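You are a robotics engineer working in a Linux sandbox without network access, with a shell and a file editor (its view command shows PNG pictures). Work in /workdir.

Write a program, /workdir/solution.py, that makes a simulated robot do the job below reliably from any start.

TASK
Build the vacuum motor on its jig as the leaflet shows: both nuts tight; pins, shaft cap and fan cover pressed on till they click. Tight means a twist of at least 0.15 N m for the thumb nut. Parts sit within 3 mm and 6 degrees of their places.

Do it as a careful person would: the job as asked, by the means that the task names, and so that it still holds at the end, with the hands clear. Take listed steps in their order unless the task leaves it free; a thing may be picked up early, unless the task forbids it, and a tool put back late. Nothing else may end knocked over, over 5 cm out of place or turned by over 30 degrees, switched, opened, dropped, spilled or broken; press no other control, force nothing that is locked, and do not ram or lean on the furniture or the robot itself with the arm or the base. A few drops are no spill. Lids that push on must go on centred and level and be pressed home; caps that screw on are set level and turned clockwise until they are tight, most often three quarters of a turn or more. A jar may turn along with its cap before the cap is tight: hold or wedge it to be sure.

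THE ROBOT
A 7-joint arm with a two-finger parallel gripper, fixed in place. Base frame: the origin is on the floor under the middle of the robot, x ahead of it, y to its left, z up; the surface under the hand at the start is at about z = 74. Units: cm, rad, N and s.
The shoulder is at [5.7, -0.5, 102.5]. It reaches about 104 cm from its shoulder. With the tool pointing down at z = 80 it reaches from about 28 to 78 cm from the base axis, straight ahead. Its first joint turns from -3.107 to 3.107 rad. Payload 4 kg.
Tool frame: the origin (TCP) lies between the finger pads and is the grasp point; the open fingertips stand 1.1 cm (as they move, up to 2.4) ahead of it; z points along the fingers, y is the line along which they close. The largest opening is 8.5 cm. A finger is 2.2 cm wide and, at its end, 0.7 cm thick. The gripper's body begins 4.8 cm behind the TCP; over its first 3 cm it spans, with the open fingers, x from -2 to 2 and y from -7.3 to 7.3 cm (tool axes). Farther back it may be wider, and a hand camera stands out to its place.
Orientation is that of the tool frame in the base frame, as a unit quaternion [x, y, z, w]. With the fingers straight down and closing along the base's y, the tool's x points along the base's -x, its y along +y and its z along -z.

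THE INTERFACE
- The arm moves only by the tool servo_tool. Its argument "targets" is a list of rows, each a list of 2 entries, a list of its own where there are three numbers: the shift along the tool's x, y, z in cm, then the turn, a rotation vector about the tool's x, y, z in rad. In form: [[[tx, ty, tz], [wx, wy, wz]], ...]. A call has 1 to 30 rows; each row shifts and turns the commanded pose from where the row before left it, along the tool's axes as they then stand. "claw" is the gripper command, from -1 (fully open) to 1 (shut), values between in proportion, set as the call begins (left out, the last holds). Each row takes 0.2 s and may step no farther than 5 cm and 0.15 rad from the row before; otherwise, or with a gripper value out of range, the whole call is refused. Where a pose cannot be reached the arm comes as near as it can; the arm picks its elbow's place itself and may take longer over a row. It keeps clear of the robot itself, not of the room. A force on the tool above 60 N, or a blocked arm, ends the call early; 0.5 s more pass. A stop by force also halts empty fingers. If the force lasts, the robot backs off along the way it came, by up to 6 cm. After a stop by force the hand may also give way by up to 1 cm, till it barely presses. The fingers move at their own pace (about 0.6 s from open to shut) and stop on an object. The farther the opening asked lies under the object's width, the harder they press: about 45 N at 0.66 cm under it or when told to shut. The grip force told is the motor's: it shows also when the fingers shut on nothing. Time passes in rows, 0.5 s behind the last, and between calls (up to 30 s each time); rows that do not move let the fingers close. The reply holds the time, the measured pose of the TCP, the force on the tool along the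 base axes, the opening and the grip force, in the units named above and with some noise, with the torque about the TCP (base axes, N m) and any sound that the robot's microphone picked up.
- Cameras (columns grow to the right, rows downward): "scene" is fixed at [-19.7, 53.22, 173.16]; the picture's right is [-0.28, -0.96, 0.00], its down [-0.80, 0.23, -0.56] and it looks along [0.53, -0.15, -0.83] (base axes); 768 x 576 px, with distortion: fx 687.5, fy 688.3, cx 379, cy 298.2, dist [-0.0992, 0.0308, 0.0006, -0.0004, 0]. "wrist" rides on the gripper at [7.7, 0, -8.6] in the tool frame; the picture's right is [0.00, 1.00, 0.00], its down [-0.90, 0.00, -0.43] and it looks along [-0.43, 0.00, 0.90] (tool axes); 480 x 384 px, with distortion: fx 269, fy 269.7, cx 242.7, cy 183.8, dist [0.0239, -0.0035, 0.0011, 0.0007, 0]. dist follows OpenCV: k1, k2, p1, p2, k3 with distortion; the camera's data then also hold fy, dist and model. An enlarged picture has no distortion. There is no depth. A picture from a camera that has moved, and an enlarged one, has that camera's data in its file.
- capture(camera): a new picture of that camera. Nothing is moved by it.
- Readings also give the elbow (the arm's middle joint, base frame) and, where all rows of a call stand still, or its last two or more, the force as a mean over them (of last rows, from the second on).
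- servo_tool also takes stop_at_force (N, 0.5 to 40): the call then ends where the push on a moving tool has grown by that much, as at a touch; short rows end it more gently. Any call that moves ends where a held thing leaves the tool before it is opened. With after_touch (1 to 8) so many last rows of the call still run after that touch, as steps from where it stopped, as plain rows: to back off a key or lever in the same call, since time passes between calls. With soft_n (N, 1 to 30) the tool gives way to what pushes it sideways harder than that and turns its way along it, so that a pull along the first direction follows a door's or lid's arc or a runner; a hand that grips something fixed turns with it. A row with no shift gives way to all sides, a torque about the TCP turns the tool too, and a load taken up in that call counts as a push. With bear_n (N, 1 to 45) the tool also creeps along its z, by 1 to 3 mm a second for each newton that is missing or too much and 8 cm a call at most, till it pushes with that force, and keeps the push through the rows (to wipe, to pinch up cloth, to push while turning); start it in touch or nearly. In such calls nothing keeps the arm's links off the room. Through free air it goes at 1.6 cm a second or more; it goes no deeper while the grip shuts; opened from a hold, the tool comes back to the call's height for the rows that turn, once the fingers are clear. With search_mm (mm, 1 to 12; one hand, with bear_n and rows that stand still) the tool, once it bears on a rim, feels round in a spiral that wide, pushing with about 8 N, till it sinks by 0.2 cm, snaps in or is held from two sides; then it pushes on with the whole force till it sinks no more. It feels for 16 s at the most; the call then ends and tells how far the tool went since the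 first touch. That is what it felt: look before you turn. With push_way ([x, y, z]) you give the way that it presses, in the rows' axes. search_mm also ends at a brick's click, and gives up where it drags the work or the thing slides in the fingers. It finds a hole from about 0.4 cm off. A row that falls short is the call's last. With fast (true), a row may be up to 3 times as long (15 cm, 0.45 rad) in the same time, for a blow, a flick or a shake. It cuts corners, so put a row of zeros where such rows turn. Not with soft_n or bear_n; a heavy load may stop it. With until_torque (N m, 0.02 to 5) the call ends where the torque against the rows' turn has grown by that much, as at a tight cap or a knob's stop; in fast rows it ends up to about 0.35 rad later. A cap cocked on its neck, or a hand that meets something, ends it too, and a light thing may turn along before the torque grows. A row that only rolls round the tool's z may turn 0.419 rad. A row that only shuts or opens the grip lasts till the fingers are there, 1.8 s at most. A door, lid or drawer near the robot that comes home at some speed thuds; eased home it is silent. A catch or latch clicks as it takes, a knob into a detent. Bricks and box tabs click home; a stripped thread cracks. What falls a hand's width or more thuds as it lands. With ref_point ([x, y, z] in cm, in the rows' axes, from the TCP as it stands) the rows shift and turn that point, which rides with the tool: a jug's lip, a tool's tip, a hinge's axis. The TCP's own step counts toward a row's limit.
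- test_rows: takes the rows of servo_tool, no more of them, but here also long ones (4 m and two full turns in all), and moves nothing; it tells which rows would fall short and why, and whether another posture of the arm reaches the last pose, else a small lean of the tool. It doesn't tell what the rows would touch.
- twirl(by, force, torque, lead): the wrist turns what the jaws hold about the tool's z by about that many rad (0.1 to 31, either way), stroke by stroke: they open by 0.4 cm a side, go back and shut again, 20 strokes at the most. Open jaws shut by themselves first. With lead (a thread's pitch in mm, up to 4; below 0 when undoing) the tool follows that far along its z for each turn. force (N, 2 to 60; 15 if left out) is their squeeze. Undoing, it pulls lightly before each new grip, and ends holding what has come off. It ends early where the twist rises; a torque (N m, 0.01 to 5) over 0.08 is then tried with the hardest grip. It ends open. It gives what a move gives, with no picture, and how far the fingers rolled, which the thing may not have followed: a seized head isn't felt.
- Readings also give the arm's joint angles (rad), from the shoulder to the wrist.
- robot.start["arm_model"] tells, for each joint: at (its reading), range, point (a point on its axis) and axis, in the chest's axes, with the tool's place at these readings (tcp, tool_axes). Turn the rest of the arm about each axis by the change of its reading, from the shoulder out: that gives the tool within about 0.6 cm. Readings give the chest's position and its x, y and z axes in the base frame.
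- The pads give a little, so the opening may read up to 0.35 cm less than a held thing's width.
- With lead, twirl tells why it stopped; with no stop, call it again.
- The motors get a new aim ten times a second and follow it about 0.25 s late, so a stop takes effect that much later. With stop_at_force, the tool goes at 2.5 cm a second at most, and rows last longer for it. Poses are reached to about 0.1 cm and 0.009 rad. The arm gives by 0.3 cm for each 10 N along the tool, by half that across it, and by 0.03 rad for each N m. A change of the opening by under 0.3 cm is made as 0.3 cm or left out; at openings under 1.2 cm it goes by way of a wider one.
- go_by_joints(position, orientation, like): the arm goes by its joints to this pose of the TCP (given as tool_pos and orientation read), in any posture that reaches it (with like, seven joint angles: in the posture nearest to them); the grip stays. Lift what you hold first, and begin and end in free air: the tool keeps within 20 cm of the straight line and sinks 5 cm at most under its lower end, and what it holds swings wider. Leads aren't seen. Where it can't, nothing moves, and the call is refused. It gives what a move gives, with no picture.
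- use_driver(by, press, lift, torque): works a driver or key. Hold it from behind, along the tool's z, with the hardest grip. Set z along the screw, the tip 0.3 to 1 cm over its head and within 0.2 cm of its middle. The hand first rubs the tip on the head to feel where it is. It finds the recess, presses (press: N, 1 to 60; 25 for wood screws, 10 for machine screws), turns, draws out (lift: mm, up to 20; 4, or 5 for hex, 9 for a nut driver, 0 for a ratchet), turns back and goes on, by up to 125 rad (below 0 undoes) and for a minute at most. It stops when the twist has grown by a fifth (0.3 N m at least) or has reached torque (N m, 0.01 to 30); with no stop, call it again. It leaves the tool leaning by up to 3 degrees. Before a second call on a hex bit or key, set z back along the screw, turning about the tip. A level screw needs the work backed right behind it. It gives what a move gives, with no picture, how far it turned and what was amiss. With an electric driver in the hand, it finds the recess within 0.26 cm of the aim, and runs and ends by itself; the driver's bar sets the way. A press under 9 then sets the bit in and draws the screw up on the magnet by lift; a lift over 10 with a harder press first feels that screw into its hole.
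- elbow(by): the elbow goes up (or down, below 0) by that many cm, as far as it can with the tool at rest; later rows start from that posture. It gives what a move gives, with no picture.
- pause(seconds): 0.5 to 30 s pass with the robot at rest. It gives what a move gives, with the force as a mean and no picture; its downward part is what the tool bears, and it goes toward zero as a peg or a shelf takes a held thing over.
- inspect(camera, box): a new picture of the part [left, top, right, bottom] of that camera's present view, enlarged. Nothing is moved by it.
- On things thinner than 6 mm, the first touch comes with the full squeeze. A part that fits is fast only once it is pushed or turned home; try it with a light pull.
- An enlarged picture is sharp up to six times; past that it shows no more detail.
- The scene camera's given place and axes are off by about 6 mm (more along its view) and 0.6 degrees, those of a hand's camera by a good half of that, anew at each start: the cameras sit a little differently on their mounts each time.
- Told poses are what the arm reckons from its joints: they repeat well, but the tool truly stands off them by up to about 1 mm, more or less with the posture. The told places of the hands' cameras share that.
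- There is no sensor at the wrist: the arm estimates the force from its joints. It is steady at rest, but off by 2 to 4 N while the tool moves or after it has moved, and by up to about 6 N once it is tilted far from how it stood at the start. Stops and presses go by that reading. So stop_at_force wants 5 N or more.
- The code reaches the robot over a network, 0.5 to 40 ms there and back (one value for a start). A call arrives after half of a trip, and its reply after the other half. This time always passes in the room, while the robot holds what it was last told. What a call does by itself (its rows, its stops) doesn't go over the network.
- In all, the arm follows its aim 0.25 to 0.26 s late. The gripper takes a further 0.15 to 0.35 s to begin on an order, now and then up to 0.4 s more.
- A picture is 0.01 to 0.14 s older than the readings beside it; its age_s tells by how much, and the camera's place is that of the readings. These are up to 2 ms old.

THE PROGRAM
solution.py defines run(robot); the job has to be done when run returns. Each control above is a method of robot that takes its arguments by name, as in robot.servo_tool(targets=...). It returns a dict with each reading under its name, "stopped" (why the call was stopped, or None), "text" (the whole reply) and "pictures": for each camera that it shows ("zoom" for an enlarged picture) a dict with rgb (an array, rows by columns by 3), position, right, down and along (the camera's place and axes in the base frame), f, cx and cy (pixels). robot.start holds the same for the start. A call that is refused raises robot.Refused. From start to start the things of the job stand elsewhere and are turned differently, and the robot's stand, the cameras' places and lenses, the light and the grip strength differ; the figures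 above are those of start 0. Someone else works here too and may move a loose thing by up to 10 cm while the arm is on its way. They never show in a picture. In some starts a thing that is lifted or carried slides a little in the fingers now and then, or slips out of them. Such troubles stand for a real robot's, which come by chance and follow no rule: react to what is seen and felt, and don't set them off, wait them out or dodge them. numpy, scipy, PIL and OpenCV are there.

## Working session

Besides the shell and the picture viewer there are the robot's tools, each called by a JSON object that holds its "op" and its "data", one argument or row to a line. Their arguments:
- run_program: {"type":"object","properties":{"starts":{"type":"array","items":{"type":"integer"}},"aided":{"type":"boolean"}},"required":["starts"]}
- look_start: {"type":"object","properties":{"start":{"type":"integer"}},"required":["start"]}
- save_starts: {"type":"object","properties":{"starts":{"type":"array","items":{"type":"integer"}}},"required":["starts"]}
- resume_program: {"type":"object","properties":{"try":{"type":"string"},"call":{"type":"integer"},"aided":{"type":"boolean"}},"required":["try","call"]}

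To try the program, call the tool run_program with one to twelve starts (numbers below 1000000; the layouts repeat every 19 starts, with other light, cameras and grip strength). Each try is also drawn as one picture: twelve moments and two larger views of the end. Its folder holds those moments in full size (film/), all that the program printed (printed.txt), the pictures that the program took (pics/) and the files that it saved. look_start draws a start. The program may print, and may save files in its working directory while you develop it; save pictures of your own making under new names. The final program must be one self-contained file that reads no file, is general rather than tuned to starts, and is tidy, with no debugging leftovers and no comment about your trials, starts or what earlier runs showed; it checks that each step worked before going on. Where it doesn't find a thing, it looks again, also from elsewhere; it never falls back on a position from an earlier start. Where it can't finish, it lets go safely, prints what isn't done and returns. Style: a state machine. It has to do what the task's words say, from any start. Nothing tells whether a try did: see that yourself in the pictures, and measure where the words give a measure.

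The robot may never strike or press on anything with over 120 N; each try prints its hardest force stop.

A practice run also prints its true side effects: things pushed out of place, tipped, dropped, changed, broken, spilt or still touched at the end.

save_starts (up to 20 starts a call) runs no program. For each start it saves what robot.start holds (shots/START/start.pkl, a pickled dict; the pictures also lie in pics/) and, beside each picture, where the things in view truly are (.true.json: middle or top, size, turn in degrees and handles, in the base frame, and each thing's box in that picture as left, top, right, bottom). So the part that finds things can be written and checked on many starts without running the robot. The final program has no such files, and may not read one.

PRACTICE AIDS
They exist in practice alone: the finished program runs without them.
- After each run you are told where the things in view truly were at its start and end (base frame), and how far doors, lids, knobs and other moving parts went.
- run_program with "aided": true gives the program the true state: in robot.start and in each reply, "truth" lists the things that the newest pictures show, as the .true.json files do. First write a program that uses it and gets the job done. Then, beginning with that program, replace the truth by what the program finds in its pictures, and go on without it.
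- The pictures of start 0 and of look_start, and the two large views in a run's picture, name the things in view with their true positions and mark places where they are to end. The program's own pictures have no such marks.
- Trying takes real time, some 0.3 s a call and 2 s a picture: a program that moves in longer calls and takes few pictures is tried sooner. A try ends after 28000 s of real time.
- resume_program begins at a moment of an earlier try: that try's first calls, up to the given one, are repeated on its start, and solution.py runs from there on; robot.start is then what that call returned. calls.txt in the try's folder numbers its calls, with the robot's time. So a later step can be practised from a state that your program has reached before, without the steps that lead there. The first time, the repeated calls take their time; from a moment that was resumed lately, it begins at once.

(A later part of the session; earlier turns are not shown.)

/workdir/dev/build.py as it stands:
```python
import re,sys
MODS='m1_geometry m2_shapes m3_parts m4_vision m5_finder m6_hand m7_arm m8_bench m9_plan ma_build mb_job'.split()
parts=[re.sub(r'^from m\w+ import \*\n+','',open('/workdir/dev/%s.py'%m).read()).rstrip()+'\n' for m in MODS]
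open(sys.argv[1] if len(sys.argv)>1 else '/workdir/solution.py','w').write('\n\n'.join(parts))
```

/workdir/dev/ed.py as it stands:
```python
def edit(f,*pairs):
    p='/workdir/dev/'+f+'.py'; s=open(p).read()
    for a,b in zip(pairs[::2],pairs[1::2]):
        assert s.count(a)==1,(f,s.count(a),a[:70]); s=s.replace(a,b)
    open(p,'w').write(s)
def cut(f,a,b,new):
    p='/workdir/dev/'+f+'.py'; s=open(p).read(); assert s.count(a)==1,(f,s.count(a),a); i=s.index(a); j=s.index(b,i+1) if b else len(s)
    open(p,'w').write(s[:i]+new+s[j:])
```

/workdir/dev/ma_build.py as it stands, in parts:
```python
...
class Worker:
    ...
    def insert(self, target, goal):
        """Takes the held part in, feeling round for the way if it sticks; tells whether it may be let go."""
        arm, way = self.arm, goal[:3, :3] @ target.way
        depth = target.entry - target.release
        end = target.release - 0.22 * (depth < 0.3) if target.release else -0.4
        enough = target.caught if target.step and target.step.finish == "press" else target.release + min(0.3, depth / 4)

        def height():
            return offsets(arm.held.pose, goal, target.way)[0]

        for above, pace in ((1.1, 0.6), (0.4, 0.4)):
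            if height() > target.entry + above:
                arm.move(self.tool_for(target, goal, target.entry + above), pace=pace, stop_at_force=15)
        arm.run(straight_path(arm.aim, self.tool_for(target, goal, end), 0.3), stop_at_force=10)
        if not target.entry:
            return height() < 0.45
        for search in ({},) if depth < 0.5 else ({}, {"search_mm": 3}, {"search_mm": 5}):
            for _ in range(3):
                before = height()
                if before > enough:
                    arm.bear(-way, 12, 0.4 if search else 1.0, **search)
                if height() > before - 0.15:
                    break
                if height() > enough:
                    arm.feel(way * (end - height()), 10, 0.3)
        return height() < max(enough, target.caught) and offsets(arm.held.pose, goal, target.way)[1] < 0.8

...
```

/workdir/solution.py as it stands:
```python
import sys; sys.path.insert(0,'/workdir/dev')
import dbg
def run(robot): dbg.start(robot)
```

```bash
cd /workdir; show(){ awk -v a="$2" -v b="$3" '/^#[0-9]+/{n=substr($1,2)+0} n>=a && n<=b' runs/046_start$1/log.txt | grep -v "^STATE\|examine\|TEXT" | cut -c1-200 | head -${4:-60}; }; show 100 640 680 50
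```

```text
#640 servo 12  t 1207.6 [55.97, 31.84, 92.79] F [-2.1, -4.0, 0.8] o 2.15 q   
FIT f0641_290 look_in_hand thumb nut step [ 0.001 -0.    -0.    -0.    -0.001  0.   ] borne 0.58 [55.968 31.853 89.197] yaw 14.3 tilt 0.1
FIT f0641_291 look_in_hand thumb nut step [-0.086 -0.005  0.135  0.005 -0.036  0.005] borne 0.52 [55.831 31.792 89.063] yaw 14.0 tilt 2.0
FIT f0642_292 sight work step [ 0.023  0.067  0.014 -0.     0.    -0.002] borne 0.39 [-0.038  0.168  0.014] yaw -0.1 tilt 0.0
#643 servo 3 {'stop_at_force': 15} t 1209.2 [56.05, 31.91, 91.85] F [-0.2, -2.6, 1.1] o 2.15 q   
#644 servo 3 {'stop_at_force': 15} t 1210.3 [55.96, 31.86, 91.16] F [-3.0, -2.4, 0.8] o 2.15 q   
#645 servo 7 {'stop_at_force': 10} t 1212.2 [55.96, 31.89, 89.75] F [-2.3, -0.7, 3.3] o 2.15 q   
INSERTED h 0.36 aside 0.08 tilt 0.001
#646 servo 1 {'claw': 0.29} t 1213.3 [55.95, 31.87, 89.53] F [-2.3, -2.4, 1.3] o 3.03 q   
#647 servo 3 {'stop_at_force': 12} t 1214.5 [56.01, 31.83, 90.34] F [-2.4, -2.7, 0.0] o 3.03 q   
#648 servo 4 {'stop_at_force': 12} t 1215.8 [55.99, 31.84, 89.34] F [-1.1, -3.7, 1.8] o 3.03 q   
#649 twirl 0 {'by': 31.0, 'lead': 0.8, 'torque': 0.25} t 1278.4 [55.93, 31.93, 89.34] F [-1.7, -2.9, 1.8] o 3.26 q   {'fingers rolled': 15.708, 'strokes': 6}
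#650 servo 2 {'stop_at_force': 12} t 1279.3 [55.96, 31.83, 89.38] F [-1.6, -1.7, 1.7] o 3.26 q   
#651 twirl 0 {'by': 31.0, 'lead': 0.8, 'torque': 0.25} t 1350.3 [55.99, 31.95, 89.26] F [0.7, -1.5, 1.1] o 3.26 q   {'fingers rolled': 15.708, 'strokes': 6}
#652 servo 2 {'stop_at_force': 12} t 1351.2 [56.01, 31.84, 89.38] F [-1.8, -2.7, -0.6] o 3.26 q   
#653 twirl 0 {'by': 31.0, 'lead': 0.8, 'torque': 0.25} t 1394.5 [56.32, 31.77, 89.77] F [-2.8, -2.2, 1.3] o 0.0 q [0.5, 0.8, -0.1, 1.1, 0.1, 1.2, -0.1] the grip shut on nothing {'fingers rolled': 6.28
#654 servo 3  t 1395.7 [56.31, 31.73, 94.77] F [-2.5, -2.0, 1.0] o 0.0 q   
#655 servo 19  t 1400.5 [52.74, 21.47, 90.86] F [-2.6, -2.4, 1.4] o 0.0 q   
#657 servo 6  t 1402.9 [52.72, 21.49, 109.82] F [-0.4, -4.5, 1.3] o 0.0 q   
#658 go_by 0 {'like': [-0.12, 0.73, -0.72, 1.44, 0.18, 0.9, 0.19]} t 1407.4 [57.13, 32.11, 99.26] F [-1.8, -2.8, 0.5] o 0.0 q [-0.2, 0.8, -0.9, 1.3, 0.1, 0.9, 0.2]  
#659 go_by 0 {'like': [0.53, 0.81, -0.36, 1.09, 0.56, 1.39, -0.84]} t 1411.0 [58.47, 34.24, 94.08] F [-2.1, -2.9, -0.1] o 0.0 q [0.6, 0.8, -0.3, 1.0, 0.5, 1.3, -0.8]  
#660 go_by 0 {'like': [1.17, 0.9, 0.0, 0.74, 0.93, 1.89, -1.87]} t 1415.0 [48.62, 40.05, 109.75] F [-2.3, -0.1, -2.4] o 0.0 q [1.2, 0.9, 0.0, 0.7, 0.9, 1.9, -1.9]  
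#661 servo 6  t 1416.8 [48.62, 40.01, 90.79] F [-3.2, -2.9, -0.7] o 0.0 q   
FIT f0662_293 sight work step [-0.012  0.041 -0.019  0.    -0.     0.009] borne 0.64 [ 0.275 -0.426 -0.019] yaw 0.5 tilt 0.0
SAY first thumb nut: the thumb nut isn't home
#663 servo 2  t 1418.4 [48.66, 40.05, 94.87] F [-1.7, -1.2, -0.8] o 0.0 q   
#664 servo 19  t 1423.3 [51.46, 29.08, 96.86] F [-1.6, -2.9, 0.2] o 0.0 q   
FIT f0665_297 recognise thumb nut step [ 0.016  0.002 -0.001 -0.     0.    -0.   ] borne 0.83 [56.001 31.939 85.739] yaw 14.9 tilt 0.2
PLAN thumb nut -> first thumb nut cost 0.46 w 2.14 tilts 0 0 [56.  31.9 86.6] [56.  31.9 85.7] cpu 0.3
#666 servo 1 {'claw': 0.26} t 1424.9 [51.47, 29.08, 96.85] F [-1.7, -3.0, 0.1] o 3.18 q   
#667 go_by 0 {'like': [0.57, 0.76, 0.0, 1.07, 0.0, 1.31, -0.31]} t 1427.5 [55.98, 31.96, 93.94] F [-2.6, -1.9, 1.1] o 3.18 q [0.6, 0.8, -0.0, 1.1, 0.0, 1.3, -0.3]  
#668 servo 2  t 1428.4 [56.0, 31.95, 93.21] F [-2.3, -2.4, 2.4] o 3.18 q   
FIT f0669_298 take thumb nut step [ 0.01   0.009  0.    -0.    -0.     0.001] borne 0.73 [56.011 31.947 85.74 ] yaw 14.9 tilt 0.2
#670 servo 2 {'stop_at_force': 15} t 1430.2 [56.01, 31.98, 90.76] F [-2.4, -3.7, 0.7] o 3.18 q   
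#671 servo 5 {'stop_at_force': 12} t 1431.8 [56.03, 31.97, 89.2] F [-4.5, -1.9, 1.1] o 3.18 q   
#672 servo 1 {'claw': 1.0} t 1432.9 [56.04, 31.98, 89.22] F [-3.2, -2.1, 1.0] o 2.18 q   
FIT f0673_299 trace thumb nut step [ 0.007 -0.038 -0.001 -0.     0.    -0.006] borne 0.69 [56.013 31.93  85.738] yaw 14.6 tilt 0.2
FIT f0673_300 trace thumb nut step [-0.001  0.035  0.001 -0.    -0.     0.   ] borne 0.71 [56.013 31.933 85.74 ] yaw 14.9 tilt 0.2
FIT f0673_301 trace thumb nut step [-0.001  0.035  0.001 -0.    -0.     0.   ] borne 0.71 [56.014 31.933 85.74 ] yaw 14.9 tilt 0.3
#674 servo 4 {'stop_at_force': 10} t 1434.4 [56.01, 31.98, 89.22] F [0.3, -0.1, -0.5] o 2.18 q   
INSERTED h -0.00 aside 0.07 tilt 0.004
#675 servo 1 {'claw': 0.29} t 1435.6 [55.96, 31.92, 89.44] F [-1.3, -2.6, 1.3] o 3.03 q   
#676 servo 4 {'stop_at_force': 12} t 1436.9 [56.0, 31.81, 90.44] F [-2.4, -2.8, 0.2] o 3.03 q   
#677 servo 4 {'stop_at_force': 12} t 1438.2 [55.9, 31.92, 89.4] F [-1.7, -2.5, 0.2] o 3.03 q   
#678 twirl 0 {'by': 31.0, 'lead': 0.8, 'torque': 0.25} t 1453.1 [55.94, 31.87, 89.43] F [-1.6, -2.9, 1.7] o 3.33 q [0.5, 0.8, -0.1, 1.1, 0.1, 1.2, -0.1] the twist at the wrist rose to the torque asked
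#679 servo 2 {'stop_at_force': 12} t 1454.0 [55.94, 31.87, 89.32] F [-2.0, -3.4, 0.3] o 3.33 q   
#680 twirl 0 {'by': 31.0, 'lead': 0.8, 'torque': 0.25} t 1465.2 [55.93, 31.91, 89.34] F [-2.6, -2.3, 0.7] o 3.26 q [0.5, 0.8, -0.1, 1.1, 0.1, 1.2, -0.1] the twist at the wrist rose to the torque asked
```

```bash
cd /workdir; show(){ awk -v a="$2" -v b="$3" '/^#[0-9]+/{n=substr($1,2)+0} n>=a && n<=b' runs/046_start$1/log.txt | grep -v "^STATE\|examine\|TEXT" | cut -c1-190 | head -${4:-60}; }; show 97 56 76 40; echo; show 97 99 108 20; echo;  show 97 267 306 60
```

```text
#57 servo 12  t 107.4 [63.5, 5.04, 84.9] F [-0.2, -1.3, 0.2] o 8.53 q   
FIT f0058_001 recognise lock pin step [-0.045 -0.062  0.003  0.     0.     0.006] borne 0.74 [69.618  4.342 74.604] yaw 125.2 tilt 90.0
FIT f0058_002 recognise lock pin step [-0.041 -0.063  0.001 -0.    -0.    -0.005] borne 0.38 [67.307  7.712 74.603] yaw 123.5 tilt 90.0
PLAN lock pin -> mat cost 7.99 w 2.60 tilts 0 0 [68.9  5.4 74.6] [25.8 50.1 74.6] cpu 77.5
#59 servo 1 {'claw': 0.15} t 139.0 [63.5, 5.03, 84.9] F [0.0, -1.5, 0.7] o 3.56 q   
#60 servo 22  t 144.3 [67.97, 4.83, 80.78] F [0.3, -0.5, -1.1] o 3.56 q   
FIT f0061_003 take lock pin step [ 0.103  0.066  0.002  0.     0.    -0.002] borne 0.76 [69.72   4.406 74.606] yaw 124.7 tilt 90.0
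#62 servo 2 {'stop_at_force': 15} t 146.2 [68.16, 4.9, 78.32] F [-0.3, 0.2, -0.4] o 3.56 q   
#63 servo 4 {'stop_at_force': 12} t 147.5 [68.12, 4.88, 76.88] F [-1.6, -1.3, 0.7] o 3.56 q   
#64 servo 1 {'claw': 1.0} t 148.6 [68.23, 4.99, 77.19] F [1.1, -0.6, 3.6] o 1.12 q   
#65 servo 1 {'claw': 0.15} t 150.2 [68.21, 4.98, 77.18] F [1.0, -1.2, -1.0] o 3.6 q   
SAY end frame: the fingers did not get the lock pin
#66 servo 3  t 151.3 [68.14, 4.87, 80.9] F [0.2, -1.5, -1.2] o 3.6 q   
#67 servo 21  t 156.4 [63.65, 5.04, 84.96] F [-0.5, -0.6, -0.1] o 3.6 q   
FIT f0068_004 recognise lock pin step [ 0.376 -0.654  0.003 -0.    -0.    -0.049] borne 0.74 [70.027  3.74  74.609] yaw 122.1 tilt 90.0
FIT f0068_005 recognise lock pin step [ 0.45  -0.632  0.001 -0.    -0.    -0.047] borne 0.42 [67.876  7.193 74.607] yaw 118.1 tilt 90.0
PLAN lock pin -> mat cost 10.62 w 2.60 tilts 0 0 [69.3  4.8 74.6] [32.3 47.6 74.6] cpu 76.9
#69 servo 1 {'claw': 0.27} t 187.6 [63.64, 5.04, 84.94] F [-0.4, -0.7, -0.2] o 3.08 q   
#70 servo 22  t 192.9 [68.44, 4.3, 80.85] F [0.6, 0.0, -0.1] o 3.08 q   
FIT f0071_006 take lock pin step [ 0.076  0.038  0.001  0.     0.    -0.003] borne 0.77 [70.101  3.777 74.61 ] yaw 121.8 tilt 90.0
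#72 servo 2 {'stop_at_force': 15} t 194.8 [68.5, 4.34, 78.36] F [-0.9, -0.4, -1.0] o 3.08 q   
#73 servo 4 {'stop_at_force': 12} t 196.1 [68.51, 4.34, 76.93] F [-2.4, -2.6, 0.4] o 3.08 q   
#74 servo 1 {'claw': 1.0} t 197.4 [68.58, 4.46, 77.22] F [-0.2, 0.5, 4.2] o 1.12 q   
#75 servo 1 {'claw': 0.27} t 199.0 [68.56, 4.45, 77.21] F [0.3, -0.5, -0.1] o 3.08 q   
SAY end frame: the fingers did not get the lock pin
#76 servo 3  t 200.1 [68.54, 4.34, 80.95] F [-0.4, -0.1, -1.8] o 3.08 q   

#99 servo 12  t 236.2 [64.23, 3.82, 85.08] F [-1.0, -1.6, 0.6] o 1.96 q   
FIT f0100_016 recognise lock pin step [-0.012  0.003  0.003  0.     0.    -0.   ] borne 0.76 [70.459  3.234 74.615] yaw 122.7 tilt 90.0
FIT f0100_017 recognise lock pin step [-0.009  0.002  0.002  0.     0.    -0.002] borne 0.39 [68.248  6.672 74.614] yaw -57.2 tilt 90.0
PLAN lock pin -> mat cost 11.31 w 2.60 tilts 0 0 [69.8  4.3 74.6] [28.8 48.6 74.6] cpu 73.2
#101 servo 1 {'claw': 0.15} t 267.2 [64.23, 3.86, 85.07] F [-0.9, -1.6, 0.6] o 3.56 q   
#102 servo 22  t 272.4 [69.06, 3.85, 80.61] F [-0.5, -1.1, 0.2] o 3.56 q   
FIT f0103_018 take lock pin step [ 0.14   0.031  0.002  0.     0.    -0.001] borne 0.77 [70.599  3.265 74.616] yaw 122.7 tilt 90.0
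#104 servo 2 {'stop_at_force': 15} t 274.3 [69.27, 3.96, 78.18] F [1.2, -1.5, 0.3] o 3.56 q   
#105 servo 5 {'stop_at_force': 12} t 275.8 [69.22, 3.89, 76.54] F [-1.8, -0.2, 0.5] o 3.56 q   
#106 servo 1 {'claw': 1.0} t 276.9 [69.22, 3.89, 76.55] F [-1.8, -0.2, 0.8] o 2.6 q   
FIT f0107_019 trace lock pin step [-0.007  0.001 -0.001  0.     0.    -0.009] borne 0.78 [70.595  3.24  74.616] yaw 122.1 tilt 90.0
FIT f0107_020 trace lock pin step [ 0.004  0.006  0.    -0.     0.     0.002] borne 0.79 [70.604  3.246 74.612] yaw 122.9 tilt 89.9
FIT f0107_021 trace lock pin step [ 0.004  0.006  0.    -0.001  0.     0.002] borne 0.79 [70.605  3.247 74.611] yaw 122.8 tilt 89.9
#108 servo 2  t 278.0 [69.2, 3.95, 79.61] F [-2.1, 0.1, -0.8] o 2.6 q   

#267 go_by 0 {'like': [0.62, 0.94, 0.0, 0.65, 0.24, 1.57, -1.6]} t 598.8 [63.34, 31.74, 97.18] F [-1.0, 0.5, 2.2] o 1.32 q [0.6, 0.9, 0.0, 0.6, 0.2, 1.6, -1.6]  
#268 servo 4  t 600.1 [63.32, 31.81, 86.92] F [-0.7, -0.1, 2.2] o 1.32 q   
FIT f0269_098 recognise brush holder step [-0.04  -0.007  0.005 -0.    -0.    -0.007] borne 0.88 [65.894 27.627 74.024] yaw 139.6 tilt 0.0
PLAN brush holder -> mat cost 2.84 w 5.80 tilts 0 0 [66.3 27.3 74.7] [20.8 54.5 74. ] cpu 8.4
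#270 servo 1 {'claw': -0.6} t 610.2 [63.32, 31.81, 86.93] F [-0.7, -0.1, 2.3] o 6.76 q   
#271 servo 20  t 615.0 [66.26, 27.39, 80.01] F [0.8, -1.3, -1.1] o 6.76 q   
FIT f0272_099 take brush holder step [ 0.049 -0.01   0.001  0.    -0.    -0.003] borne 0.85 [65.944 27.618 74.025] yaw 139.4 tilt 0.0
#273 servo 2 {'stop_at_force': 15} t 616.8 [66.3, 27.32, 77.54] F [1.1, -1.8, -2.1] o 6.76 q   
#274 servo 5 {'stop_at_force': 12} t 618.3 [66.31, 27.32, 75.98] F [0.3, -1.4, -0.7] o 6.76 q   
#275 servo 1 {'claw': 1.0} t 620.0 [66.32, 27.32, 76.02] F [0.4, -1.4, -0.4] o 5.8 q   
FIT f0276_100 trace brush holder step [-0.04  -0.009 -0.001 -0.     0.    -0.001] borne 0.81 [65.913 27.602 74.023] yaw 139.3 tilt 0.0
FIT f0276_101 trace brush holder step [-0.024 -0.018  0.    -0.    -0.     0.001] borne 0.81 [65.926 27.608 74.038] yaw 139.3 tilt 0.0
FIT f0276_102 trace brush holder step [-0.023 -0.021  0.001 -0.    -0.     0.001] borne 0.81 [65.924 27.609 74.038] yaw 139.4 tilt 0.0
#277 servo 2  t 621.3 [66.34, 27.31, 79.0] F [0.2, -0.5, 1.0] o 5.8 q   
#278 servo 17  t 623.5 [56.77, 39.25, 81.87] F [0.6, 0.7, 0.1] o 0.0 q [0.5, 1.0, -0.4, 1.0, 0.3, 1.2, -0.1] stopped in row 5: the held thing left the tool; the commanded pose is now the mea
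SAY first brush holder: the brush holder left the fingers
#279 servo 1 {'claw': 1.0} t 624.2 [56.77, 39.23, 81.86] F [1.0, 0.3, -0.7] o 0.0 q   
#280 servo 3  t 625.4 [56.84, 39.24, 85.88] F [0.4, -1.5, -0.4] o 0.0 q   
#281 servo 5  t 626.9 [52.45, 35.94, 101.82] F [-0.3, -2.7, -0.7] o 0.0 q   
FOUND [('brush holder', [62.2, 32.6, 74.7], np.float64(1.0))] missing [] cpu 1.0
#284 servo 13  t 631.8 [58.74, 36.82, 86.88] F [0.4, -0.2, 0.4] o 0.0 q   
#286 servo 30  t 638.9 [65.89, 22.75, 82.75] F [-0.1, -1.6, -3.7] o 0.0 q   
FIT f0287_103 recognise brush holder step [ 0.011 -0.021 -0.022 -0.    -0.     0.002] borne 0.90 [61.838 32.997 73.987] yaw 132.7 tilt 0.0
HUNT f0287_104 brush holder 2.0 borne 0.89 [61.818 33.009 73.925] yaw 132.7 tilt 0.7 cpu 19
PLAN brush holder -> first brush holder cost 1.27 w 2.00 tilts 0 0 [62.2 32.6 74.7] [60.3 21.  77.9] cpu 0.3
#288 servo 1 {'claw': 0.3} t 659.3 [65.89, 22.77, 82.78] F [0.0, -1.6, -3.6] o 3.0 q   
#289 servo 5  t 661.1 [65.92, 22.72, 96.78] F [0.6, -1.4, -2.9] o 3.0 q   
#290 go_by 0 {'like': [0.57, 0.9, 0.0, 0.7, 0.0, 1.54, 1.75]} t 664.0 [60.34, 34.57, 96.7] F [-0.4, -1.1, 0.4] o 3.0 q [0.6, 0.9, -0.0, 0.7, 0.0, 1.5, 1.7]  
#291 servo 6  t 665.7 [60.35, 34.64, 80.47] F [0.6, -0.1, 0.6] o 3.0 q   
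FIT f0292_105 take brush holder step [ 0.045  0.007  0.001 -0.    -0.    -0.002] borne 0.87 [61.884 33.005 73.987] yaw 132.6 tilt 0.0
#293 servo 2 {'stop_at_force': 15} t 667.5 [60.38, 34.59, 78.05] F [0.0, -1.2, -0.3] o 3.0 q   
#294 servo 5 {'stop_at_force': 12} t 669.0 [60.39, 34.61, 76.49] F [-0.2, -1.7, 1.2] o 3.0 q   
#295 servo 1 {'claw': 1.0} t 670.6 [60.39, 34.62, 76.48] F [0.3, -1.6, 1.0] o 2.0 q   
FIT f0296_106 trace brush holder step [ 0.034 -0.051  0.001 -0.    -0.    -0.004] borne 0.79 [61.958 32.991 73.989] yaw 132.3 tilt 0.0
FIT f0296_107 trace brush holder step [-0.042 -0.008 -0.001  0.    -0.001  0.002] borne 0.81 [61.938 33.009 74.015] yaw 132.5 tilt 0.1
FIT f0296_108 trace brush holder step [-0.042 -0.004 -0.001  0.001 -0.001  0.002] borne 0.81 [61.939 33.009 74.015] yaw 132.5 tilt 0.1
#297 servo 2  t 671.7 [60.38, 34.67, 79.63] F [0.4, -0.3, -0.8] o 2.0 q   
#298 servo 29  t 673.5 [60.82, 33.82, 90.36] F [-2.1, -1.7, -0.3] o 0.0 q [0.5, 0.9, -0.0, 0.9, 0.0, 1.4, 1.6] stopped in row 5: the held thing left the tool; the commanded pose is now the m
SAY first brush holder: the brush holder left the fingers
#299 servo 1 {'claw': 1.0} t 674.2 [60.81, 33.81, 90.37] F [-1.2, -0.5, -1.2] o 0.0 q   
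#300 servo 3  t 675.3 [60.81, 33.79, 94.37] F [-1.0, -1.9, -1.1] o 0.0 q   
#301 servo 23  t 680.9 [58.68, 36.75, 86.81] F [-1.1, -1.1, 1.9] o 0.0 q   
#303 servo 3  t 682.4 [58.74, 36.79, 92.87] F [-1.7, -0.8, 1.3] o 0.0 q   
#304 go_by 0 {'like': [0.52, 1.01, 0.35, 0.81, -0.53, 1.51, 0.32]} t 687.9 [61.54, 31.99, 88.15] F [0.1, -0.5, 0.3] o 0.0 q [0.5, 1.0, 0.4, 0.8, -0.6, 1.5, 0.3]  
#305 go_by 0 {'like': [0.05, 1.06, 0.0, 0.75, -0.7, 1.6, 1.96]} t 693.4 [65.8, 22.65, 92.86] F [1.8, -1.9, -4.7] o 0.0 q [0.0, 1.1, 0.0, 0.7, -0.7, 1.6, 2.0]  
#306 servo 4  t 694.7 [65.85, 22.65, 82.7] F [-1.2, -0.8, -3.9] o 0.0 q   
FIT f0307_109 recognise brush holder step [-0.315 -0.045  0.001  0.    -0.     0.129] borne 0.14 [61.477 32.905 73.988] yaw 140.1 tilt 0.0
HUNT f0307_110 brush holder 2.0 borne 0.45 [60.634 31.764 75.818] yaw -47.7 tilt 93.5 cpu 13
SAY first brush holder: there is no way to move the brush holder
```

```bash
cd /workdir; for s in 100 95 98 105 97 99; do echo "== $s"; grep -a "heard\|^CHECK\|STATE press" runs/046_start$s/log.txt | sed -e 's/^#\([0-9]*\) .*F \(\[[^]]*\]\).*heard.: .\([a-z]*\).*/HEARD \3/' -e 's/STATE press.*/P/' -e 's/CHECK //' -e 's/ aside / a/' -e 's/ tilt / t/' | grep -v "^stand" | tr '\n' '|' | sed -e 's/ accept|/;\n/g' | grep "pin\|cap\|cover\|nut\|seal" | cut -c1-230; done
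```

```text
== 100
first lock pin h 0.75 a0.08 t0.004 press|P|HEARD snap|first lock pin h 0.13 a0.07 t0.006;
second lock pin h 0.70 a0.01 t0.006 press|P|HEARD snap|second lock pin h 0.06 a0.02 t0.006;
first thumb nut h 0.01 a0.05 t0.004;
second thumb nut h 0.01 a0.02 t0.012;
shaft cap h 0.14 a0.08 t0.012 press|P|HEARD snap|shaft cap h 0.05 a0.08 t0.024;
fan cover h 0.17 a0.04 t0.003 press|P|HEARD snap|fan cover h 0.08 a0.05 t0.007;
inlet seal h 0.96 a0.03 t0.059 press|P|inlet seal h -0.01 a0.02 t0.008;
== 95
first lock pin h 0.88 a0.03 t0.014 press|P|HEARD snap|first lock pin h -0.02 a0.04 t0.001;
second lock pin h 0.74 a0.01 t0.008 press|P|HEARD snap|second lock pin h 0.10 a0.03 t0.003;
first thumb nut h 0.02 a0.12 t0.016;
second thumb nut h -0.01 a0.03 t0.009;
shaft cap h 0.13 a0.03 t0.003 press|P|HEARD snap|shaft cap h -0.02 a0.04 t0.005;
fan cover h 0.16 a0.06 t0.006 press|P|HEARD snap|fan cover h 0.02 a0.03 t0.005;
inlet seal h 0.91 a0.01 t0.029 press|P|inlet seal h -0.05 a0.00 t0.010;
== 98
first lock pin h 0.51 a0.04 t0.009 press|P|HEARD snap|first lock pin h 0.00 a0.01 t0.003;
second lock pin h 0.67 a0.03 t0.010 press|P|HEARD snap|second lock pin h 0.03 a0.01 t0.010;
first thumb nut h 0.01 a0.03 t0.011;
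second thumb nut h 0.03 a0.03 t0.020;
shaft cap h 0.15 a0.03 t0.001 press|P|HEARD snap|shaft cap h 0.03 a0.03 t0.005;
fan cover h 0.14 a0.03 t0.006 press|P|HEARD snap|fan cover h 0.02 a0.03 t0.004;
inlet seal h 0.75 a0.03 t0.022 press|P|inlet seal h -0.03 a0.04 t0.013;
== 105
first lock pin h 0.51 a0.08 t0.009 press|P|HEARD snap|first lock pin h 0.01 a0.04 t0.009;
second lock pin h 0.77 a0.10 t0.011 press|P|HEARD snap|second lock pin h -0.04 a0.04 t0.014;
first thumb nut h 0.01 a0.04 t0.018;
second thumb nut h -0.02 a0.03 t0.035;
shaft cap h 0.13 a0.03 t0.007 press|P|HEARD snap|shaft cap h 0.02 a0.02 t0.006;
fan cover h 0.13 a0.07 t0.006 press|P|HEARD snap|fan cover h 0.02 a0.06 t0.012;
inlet seal h 0.93 a0.06 t0.019 press|P|inlet seal h -0.01 a0.05 t0.005;
== 97
first lock pin h 0.63 a0.03 t0.007 press|P|HEARD snap|first lock pin h -0.01 a0.02 t0.010;
second lock pin h 0.54 a0.06 t0.012 press|P|HEARD snap|second lock pin h -0.04 a0.01 t0.014;
first thumb nut h -0.03 a0.00 t0.009;
second thumb nut h -0.04 a0.07 t0.019;
shaft cap h 0.13 a0.04 t0.007 press|P|HEARD snap|shaft cap h -0.02 a0.03 t0.005;
fan cover h 0.12 a0.01 t0.002 press|P|HEARD snap|fan cover h 0.01 a0.03 t0.002;
inlet seal h 0.90 a0.02 t0.004 press|P|inlet seal h -0.07 a0.03 t0.009;
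== 99
first lock pin h 0.59 a0.04 t0.001 press|P|HEARD snap|first lock pin h 0.04 a0.07 t0.012;
second lock pin h 0.63 a0.01 t0.006 press|P|HEARD snap|second lock pin h 0.10 a0.03 t0.008;
first thumb nut h 0.02 a0.04 t0.008;
second thumb nut h 0.01 a0.06 t0.004;
shaft cap h 0.25 a0.08 t0.013 press|P|HEARD snap|shaft cap h 0.04 a0.04 t0.003;
fan cover h 0.23 a0.04 t0.019 press|P|HEARD snap|fan cover h 0.06 a0.03 t0.006;
inlet seal h 0.86 a0.05 t0.016 press|P|inlet seal h -0.02 a0.06 t0.015;
```

View /workdir/runs/046_start97/film.png

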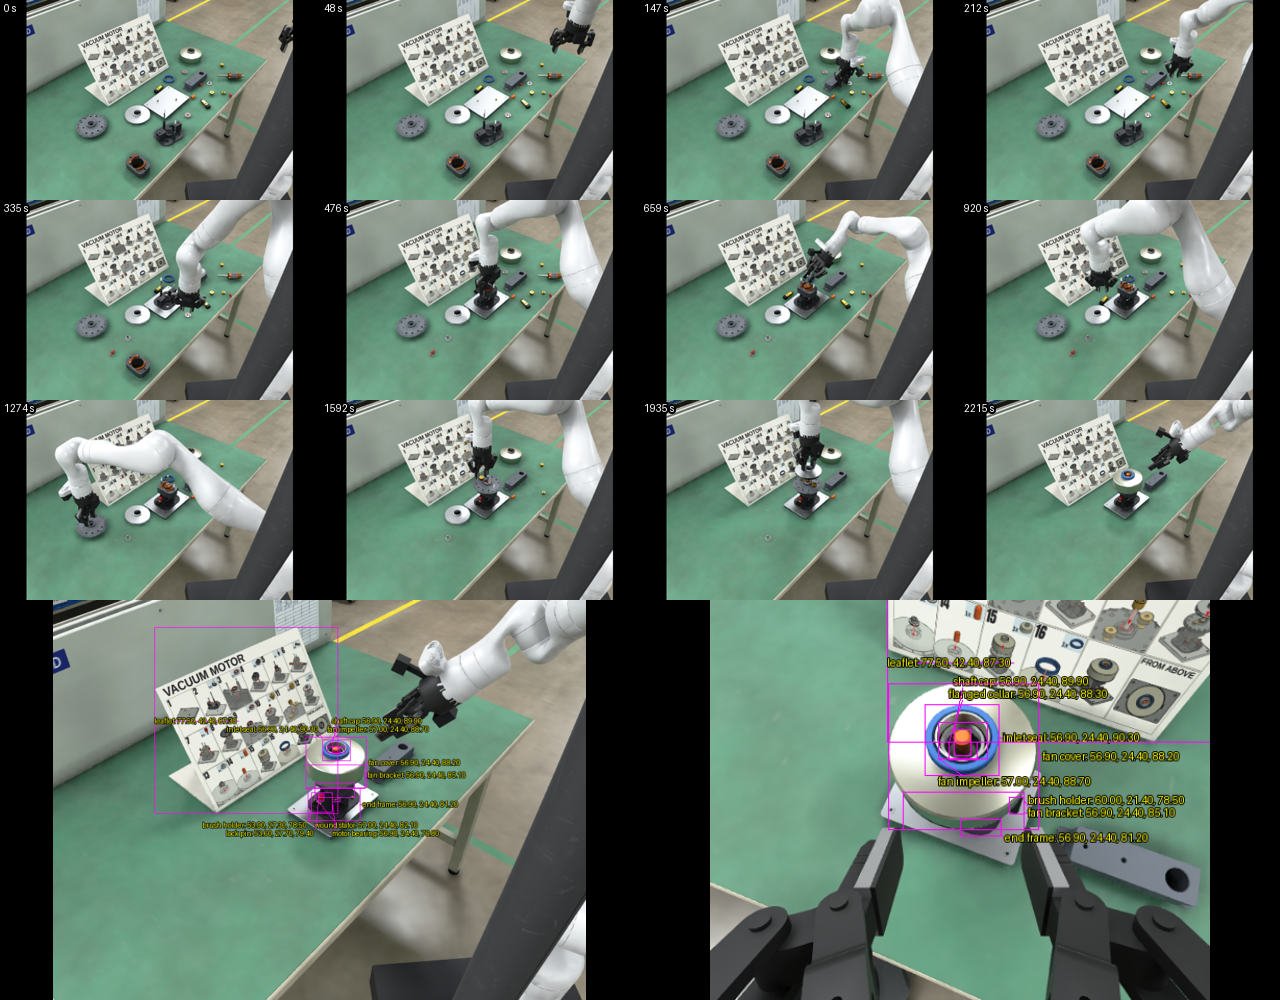

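```bash
cd /workdir; ls -l --time-style=+%H:%M runs/046_start*/log.txt runs/046_start100/fits/find* | cut -c25-; cd dev; cat > _e.py <<'EOF'
from ed import *
edit("ma_build", '''        enough = target.caught if target.step and target.step.finish == "press" else target.release + min(0.3, depth / 4)
''','''        finished_later = target.step and target.step.finish in ("press", "screw")
        enough = target.caught if finished_later else target.release + min(0.3, depth / 4)
''')
EOF
./py _e.py; cd ..; python dev/build.py; wc solution.py; head -60 solution.py; python -m pyflakes solution.py 2>&1 | head
```

```text
 1939893 04:10 runs/046_start100/fits/find0062.pkl
  153635 04:30 runs/046_start100/fits/find0544.pkl
  150247 04:53 runs/046_start100/log.txt
  138151 04:54 runs/046_start105/log.txt
  129699 04:54 runs/046_start95/log.txt
  145517 05:02 runs/046_start97/log.txt
  132448 04:51 runs/046_start98/log.txt
  128054 04:52 runs/046_start99/log.txt
  2352  14794 122104 solution.py
"""Builds the vacuum motor on its jig, step by step as the leaflet shows.

Units are cm, rad and N. A pose is a 4 x 4 matrix; unless a name says otherwise it is in the base frame.
"""
from copy import copy
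from functools import cached_property, lru_cache
from heapq import heappop, heappush
from itertools import count as counter, product

import cv2
import numpy as np
from scipy import ndimage
from scipy.spatial.transform import Rotation

X, Y, Z = np.eye(3)


class Trouble(Exception):
    """A step did not go as it should; it may be tried again."""


# ---------------------------------------------------------------- poses

def turn(vector):
    return cv2.Rodrigues(np.asarray(vector, float))[0]


def pose(position=(0, 0, 0), axes=None):
    T = np.eye(4)
    T[:3, 3] = position
    if axes is not None:
        T[:3, :3] = axes
    return T


def shift(x=0.0, y=0.0, z=0.0):
    return pose((x, y, z))


def spin(axis, angle):
    return pose(axes=turn(np.asarray(axis, float) * angle))


def inverse(T):
    return pose(-T[:3, :3].T @ T[:3, 3], T[:3, :3].T)


def carry(T, points):
    return np.asarray(points, float) @ T[:3, :3].T + T[:3, 3]


def nudge(step):
    """The pose made of a shift (the first three numbers) and a rotation vector (the last three)."""
    return pose(step[:3], turn(step[3:]))


def step_of(T):
    return np.concatenate([T[:3, 3], Rotation.from_matrix(T[:3, :3]).as_rotvec()])


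python3.13: No module named pyflakes
```

```bash
cd /workdir; cp solution.py dev/final_047.py
```

```text
(no output)
```

{"op": "run_program", "data": {
  "starts": [101,102,103,104,107,108]
}}

```text
start 101: the program ran to its end; ended at 1777 s after 800 calls; force stops 0; side effects: none; picture: runs/047_start101/film.png
truly, at the start (base frame, cm): end frame middle [29.5, 28.7, 79.8], turned -82.0 degrees; wound stator middle [21.8, 43.7, 76.3], turned 46.0 degrees; wound rotor middle [78.1, -6.7, 76.0], turned 58.0 degrees; fan bracket middle [28.3, 59.2, 75.5], turned -54.0 degrees; shaft spacer middle [69.0, 14.1, 74.5], turned -78.0 degrees; fan impeller middle [40.5, 42.8, 75.0], turned -50.0 degrees; flanged collar middle [64.0, -1.7, 74.5], turned 62.0 degrees; inlet seal middle [56.7, 33.0, 74.5], turned 150.0 degrees; motor bearing middle [58.3, -5.6, 74.4], turned -5.0 degrees; brush holder middle [44.2, 17.8, 74.7], turned 125.0 degrees; motor bearing middle [37.5, 17.9, 74.4], turned 29.0 degrees; brush holder middle [67.3, 24.6, 74.7], turned 60.0 degrees; shaft cap middle [47.0, 4.0, 74.7], turned -14.0 degrees; fan cover middle [89.0, 14.7, 76.7], turned -141.0 degrees; lock pin middle [78.7, -13.7, 74.6], turned 19.0 degrees; lock pin middle [71.3, -8.4, 74.6], turned -167.0 degrees
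truly, at the end (base frame, cm): end frame middle [46.3, 27.9, 81.2], turned 134.0 degrees; wound stator middle [46.4, 28.0, 82.1], turned -46.0 degrees; fan bracket middle [46.3, 27.9, 85.1], turned -46.0 degrees; fan impeller middle [46.3, 28.0, 88.8], turned -64.0 degrees; flanged collar middle [46.3, 27.9, 88.4], turned 104.0 degrees; inlet seal middle [46.4, 28.0, 90.3], turned 120.0 degrees; motor bearing middle [46.3, 27.9, 76.8], turned -122.0 degrees; brush holder middle [43.4, 30.9, 78.5], turned 135.0 degrees; shaft cap middle [46.3, 27.9, 89.9], turned -64.0 degrees; fan cover middle [46.3, 27.9, 88.2], turned -125.0 degrees; lock pin middle [43.0, 31.3, 79.4], turned -150.0 degrees; leaflet middle [61.0, 55.0, 87.3], turned -47.0 degrees
end frame: done
lower bearing: done
stator: done
rotor: done
first brush holder: done
second brush holder: done
first lock pin: done
second lock pin: done
fan bracket: done
upper bearing: done
first thumb nut: done
second thumb nut: done
spacer: done
impeller: done
collar: done
shaft cap: done
fan cover: done
inlet seal: done
The motor is built.

start 102: the program ran to its end; ended at 1980 s after 895 calls; force stops 0; side effects: none; picture: runs/047_start102/film.png
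truly, at the start (base frame, cm): end frame middle [40.7, 26.3, 79.8], turned -47.0 degrees; wound stator middle [26.5, 36.6, 76.3], turned -81.0 degrees; wound rotor middle [56.8, 3.5, 76.0], turned -47.0 degrees; fan bracket middle [43.3, 57.0, 75.5], turned 91.0 degrees; shaft spacer middle [45.4, 15.6, 74.5], turned -107.0 degrees; fan impeller middle [54.5, 36.1, 75.0], turned 154.0 degrees; flanged collar middle [88.2, -10.7, 74.5], turned 7.0 degrees; inlet seal middle [60.7, 1.0, 74.5], turned 92.0 degrees; motor bearing middle [35.4, 19.2, 74.4], turned -27.0 degrees; brush holder middle [72.5, 28.5, 74.7], turned 49.0 degrees; motor bearing middle [77.5, -12.6, 74.4], turned 158.0 degrees; brush holder middle [46.7, 11.6, 74.7], turned -99.0 degrees; shaft cap middle [70.6, 21.1, 74.7], turned 142.0 degrees; fan cover middle [104.8, 12.7, 76.7], turned -119.0 degrees; lock pin middle [66.2, 33.2, 74.6], turned 177.0 degrees; lock pin middle [69.8, 13.1, 74.6], turned -156.0 degrees
truly, at the end (base frame, cm): end frame middle [60.5, 20.9, 81.2], turned -45.0 degrees; wound stator middle [60.4, 20.9, 82.1], turned -45.0 degrees; fan bracket middle [60.5, 20.9, 85.1], turned 135.0 degrees; fan impeller middle [60.5, 20.9, 88.8], turned 138.0 degrees; flanged collar middle [60.5, 21.0, 88.4], turned 20.0 degrees; inlet seal middle [60.5, 20.9, 90.3], turned 108.0 degrees; brush holder middle [57.5, 23.8, 78.5], turned 135.0 degrees; brush holder middle [63.4, 17.9, 78.5], turned -45.0 degrees; shaft cap middle [60.5, 21.0, 89.9], turned 134.0 degrees; fan cover middle [60.5, 20.9, 88.2], turned -55.0 degrees; lock pin middle [57.2, 24.2, 79.4], turned 63.0 degrees; lock pin middle [63.8, 17.5, 79.4], turned 58.0 degrees; leaflet middle [85.7, 41.0, 87.3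], turned -47.0 degrees
end frame: done
lower bearing: done
stator: done
rotor: done
first brush holder: done
second brush holder: done
first lock pin: done
second lock pin: done
fan bracket: done
upper bearing: done
first thumb nut: done
second thumb nut: done
spacer: the spacer left the fingers
spacer: done
impeller: done
collar: done
shaft cap: done
fan cover: done
inlet seal: done
The motor is built.

start 103: the program ran to its end; ended at 1813 s after 841 calls; force stops 0; side effects: none; picture: runs/047_start103/film.png
truly, at the start (base frame, cm): end frame middle [21.8, 35.1, 79.8], turned -52.0 degrees; wound stator middle [13.9, 49.5, 76.3], turned 121.0 degrees; wound rotor middle [57.4, 15.9, 76.0], turned -65.0 degrees; fan bracket middle [39.4, 61.6, 75.5], turned 46.0 degrees; shaft spacer middle [38.8, 30.4, 74.5], turned 107.0 degrees; fan impeller middle [52.0, 39.0, 75.0], turned -68.0 degrees; flanged collar middle [57.0, 28.1, 74.5], turned 137.0 degrees; inlet seal middle [71.7, 15.5, 74.5], turned 10.0 degrees; motor bearing middle [57.1, 1.5, 74.4], turned -22.0 degrees; brush holder middle [39.6, 44.5, 74.7], turned 43.0 degrees; motor bearing middle [62.5, -4.3, 74.4], turned 73.0 degrees; brush holder middle [51.4, 7.8, 74.7], turned -107.0 degrees; shaft cap middle [68.5, 24.3, 74.7], turned -144.0 degrees; fan cover middle [89.6, 5.5, 76.7], turned 162.0 degrees; lock pin middle [32.8, 24.7, 74.6], turned 73.0 degrees; lock pin middle [38.7, 10.8, 74.6], turned -162.0 degrees
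truly, at the end (base frame, cm): end frame middle [49.8, 24.4, 81.2], turned 135.0 degrees; wound stator middle [49.9, 24.5, 82.1], turned 135.0 degrees; fan bracket middle [49.8, 24.4, 85.1], turned -45.0 degrees; fan impeller middle [49.8, 24.5, 88.7], turned -83.0 degrees; flanged collar middle [49.8, 24.5, 88.3], turned 138.0 degrees; inlet seal middle [49.8, 24.5, 90.3], turned 28.0 degrees; motor bearing middle [49.8, 24.5, 76.8], turned -128.0 degrees; brush holder middle [46.9, 27.4, 78.5], turned 135.0 degrees; brush holder middle [52.8, 21.5, 78.5], turned -44.0 degrees; shaft cap middle [49.8, 24.4, 89.9], turned 145.0 degrees; fan cover middle [49.8, 24.4, 88.2], turned -168.0 degrees; lock pin middle [53.2, 21.1, 79.4], turned 58.0 degrees; leaflet middle [73.2, 46.7, 87.3], turned -40.0 degrees
end frame: done
lower bearing: done
stator: done
rotor: done
first brush holder: done
second brush holder: done
first lock pin: done
second lock pin: done
fan bracket: done
upper bearing: done
first thumb nut: done
second thumb nut: done
spacer: done
impeller: done
collar: done
shaft cap: done
fan cover: done
inlet seal: done
The motor is built.

start 104: the program ran to its end; ended at 540 s after 189 calls; force stops 0; side effects: none; picture: runs/047_start104/film.png
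truly, at the start (base frame, cm): end frame middle [26.5, 37.6, 79.8], turned -19.0 degrees; wound stator middle [14.3, 50.4, 76.3], turned 85.0 degrees; wound rotor middle [53.9, 17.3, 76.0], turned -137.0 degrees; fan bracket middle [28.0, 61.2, 75.5], turned -99.0 degrees; shaft spacer middle [61.7, 45.0, 74.5], turned -91.0 degrees; fan impeller middle [43.7, 48.0, 75.0], turned -179.0 degrees; flanged collar middle [82.7, 31.9, 74.5], turned -86.0 degrees; inlet seal middle [69.3, 23.0, 74.5], turned 65.0 degrees; motor bearing middle [35.8, 32.0, 74.4], turned 164.0 degrees; brush holder middle [56.6, 12.1, 74.7], turned -142.0 degrees; motor bearing middle [56.4, 2.3, 74.4], turned 109.0 degrees; brush holder middle [41.7, 25.2, 74.7], turned 3.0 degrees; shaft cap middle [43.1, 15.3, 74.7], turned 76.0 degrees; fan cover middle [89.0, 10.6, 76.7], turned 12.0 degrees; lock pin middle [50.3, 31.2, 76.0], turned -66.0 degrees; lock pin middle [61.1, 35.7, 74.6], turned 104.0 degrees
truly, at the end (base frame, cm): end frame middle [50.0, 30.8, 81.9], turned 133.0 degrees; wound stator middle [14.3, 50.4, 76.3], turned 85.0 degrees; wound rotor middle [53.9, 17.3, 76.0], turned -137.0 degrees; fan bracket middle [28.0, 61.2, 75.5], turned -99.0 degrees; shaft spacer middle [61.7, 45.0, 74.5], turned -91.0 degrees; fan impeller middle [43.7, 48.0, 75.0], turned -179.0 degrees; flanged collar middle [82.7, 31.9, 74.5], turned -86.0 degrees; inlet seal middle [69.3, 23.0, 74.5], turned 65.0 degrees; motor bearing middle [35.8, 32.0, 74.4], turned 164.0 degrees; brush holder middle [56.6, 12.1, 74.7], turned -142.0 degrees; motor bearing middle [56.4, 2.3, 74.4], turned 109.0 degrees; brush holder middle [41.7, 25.2, 74.7], turned 3.0 degrees; shaft cap middle [43.1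, 15.3, 74.7], turned 76.0 degrees; fan cover middle [89.0, 10.6, 76.7], turned 12.0 degrees; lock pin middle [52.2, 34.8, 76.0], turned -67.0 degrees; lock pin middle [61.1, 35.7, 74.6], turned 104.0 degrees
end frame: the end frame doesn't go in
end frame: the end frame doesn't go in
end frame: the end frame doesn't go in
end frame: the end frame doesn't go in
end frame: the end frame doesn't go in
end frame: the end frame doesn't go in
end frame: the end frame sits askew
Not done: end frame, lower bearing, stator, rotor, first brush holder, second brush holder, first lock pin, second lock pin, fan bracket, upper bearing, first thumb nut, second thumb nut, spacer, impeller, collar, shaft cap, fan cover, inlet seal

start 107: the program ran to its end; ended at 2159 s after 1023 calls; force stops 0; side effects: none; picture: runs/047_start107/film.png
truly, at the start (base frame, cm): end frame middle [34.2, 30.3, 79.8], turned -177.0 degrees; wound stator middle [16.2, 39.5, 76.3], turned 40.0 degrees; wound rotor middle [75.1, 20.9, 76.0], turned 70.0 degrees; fan bracket middle [29.7, 61.7, 75.5], turned -154.0 degrees; shaft spacer middle [43.9, 23.7, 74.5], turned -111.0 degrees; fan impeller middle [47.0, 53.0, 75.0], turned -83.0 degrees; flanged collar middle [67.5, 2.8, 74.5], turned -86.0 degrees; inlet seal middle [66.4, 21.7, 74.5], turned 75.0 degrees; motor bearing middle [54.6, 2.7, 74.4], turned 59.0 degrees; brush holder middle [49.8, 13.5, 74.7], turned -21.0 degrees; motor bearing middle [68.8, -9.3, 74.4], turned 174.0 degrees; brush holder middle [58.4, 38.5, 74.7], turned -180.0 degrees; shaft cap middle [57.8, 14.2, 74.7], turned 25.0 degrees; fan cover middle [98.6, 17.2, 76.7], turned 29.0 degrees; lock pin middle [60.1, -5.9, 74.6], turned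 88.0 degrees; lock pin middle [55.8, 27.7, 76.0], turned 176.0 degrees
truly, at the end (base frame, cm): end frame middle [53.4, 27.9, 81.2], turned 135.0 degrees; wound stator middle [53.4, 28.0, 82.1], turned -45.0 degrees; fan bracket middle [53.3, 27.9, 85.1], turned 134.0 degrees; fan impeller middle [53.4, 27.9, 88.7], turned -90.0 degrees; flanged collar middle [53.4, 27.9, 88.3], turned -68.0 degrees; inlet seal middle [53.4, 27.9, 90.3], turned 77.0 degrees; motor bearing middle [53.4, 28.0, 76.8], turned -46.0 degrees; brush holder middle [56.3, 24.9, 78.5], turned -45.0 degrees; brush holder middle [50.5, 30.9, 78.5], turned 135.0 degrees; shaft cap middle [53.4, 27.9, 89.9], turned -90.0 degrees; fan cover middle [53.3, 27.9, 88.2], turned 119.0 degrees; lock pin middle [56.7, 24.6, 79.4], turned 45.0 degrees; leaflet middle [78.0, 49.0, 87.3], turned -45.0 degrees
end frame: done
lower bearing: done
stator: done
rotor: the rotor isn't home
rotor: done
first brush holder: done
second brush holder: done
first lock pin: done
second lock pin: done
fan bracket: done
upper bearing: done
first thumb nut: done
second thumb nut: the thumb nut left the fingers
second thumb nut: done
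spacer: done
impeller: the impeller left the fingers
impeller: done
collar: done
shaft cap: done
fan cover: the fan cover left the fingers
fan cover: done
inlet seal: done
The motor is built.

start 108: the program ran to its end; ended at 1729 s after 803 calls; force stops 0; side effects: none; picture: runs/047_start108/film.png
truly, at the start (base frame, cm): end frame middle [37.8, 27.8, 79.8], turned -114.0 degrees; wound stator middle [30.0, 39.8, 76.3], turned 170.0 degrees; wound rotor middle [82.6, 14.9, 76.0], turned -116.0 degrees; fan bracket middle [44.0, 61.2, 75.5], turned 100.0 degrees; shaft spacer middle [54.1, 4.0, 74.5], turned -18.0 degrees; fan impeller middle [48.5, 42.5, 75.0], turned -49.0 degrees; flanged collar middle [65.1, 17.0, 74.5], turned -157.0 degrees; inlet seal middle [69.2, 25.6, 74.5], turned -148.0 degrees; motor bearing middle [74.9, -2.6, 74.4], turned 33.0 degrees; brush holder middle [45.3, 16.7, 74.7], turned 74.0 degrees; motor bearing middle [92.8, 6.8, 74.4], turned -59.0 degrees; brush holder middle [64.8, 34.9, 74.7], turned 167.0 degrees; shaft cap middle [58.5, 8.9, 74.7], turned 63.0 degrees; fan cover middle [90.5, -9.6, 76.7], turned 81.0 degrees; lock pin middle [61.2, 5.6, 74.6], turned -79.0 degrees; lock pin middle [57.5, 22.9, 76.0], turned 72.0 degrees
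truly, at the end (base frame, cm): end frame middle [56.9, 24.4, 81.2], turned 135.0 degrees; wound stator middle [57.0, 24.4, 82.1], turned 135.0 degrees; fan bracket middle [56.9, 24.4, 85.1], turned 135.0 degrees; fan impeller middle [56.9, 24.4, 88.8], turned -64.0 degrees; flanged collar middle [56.9, 24.4, 88.4], turned -92.0 degrees; inlet seal middle [56.9, 24.4, 90.3], turned -131.0 degrees; brush holder middle [54.0, 27.4, 78.5], turned 134.0 degrees; brush holder middle [59.8, 21.4, 78.5], turned -46.0 degrees; shaft cap middle [56.9, 24.4, 89.9], turned -61.0 degrees; fan cover middle [56.9, 24.4, 88.2], turned 112.0 degrees; lock pin middle [60.2, 21.1, 79.4], turned -179.0 degrees; leaflet middle [84.3, 40.3, 87.3], turned -49.0 degrees
end frame: done
lower bearing: done
stator: done
rotor: done
first brush holder: done
second brush holder: done
first lock pin: done
second lock pin: done
fan bracket: done
upper bearing: done
first thumb nut: done
second thumb nut: done
spacer: done
impeller: done
collar: done
shaft cap: done
fan cover: done
inlet seal: done
The motor is built.
```

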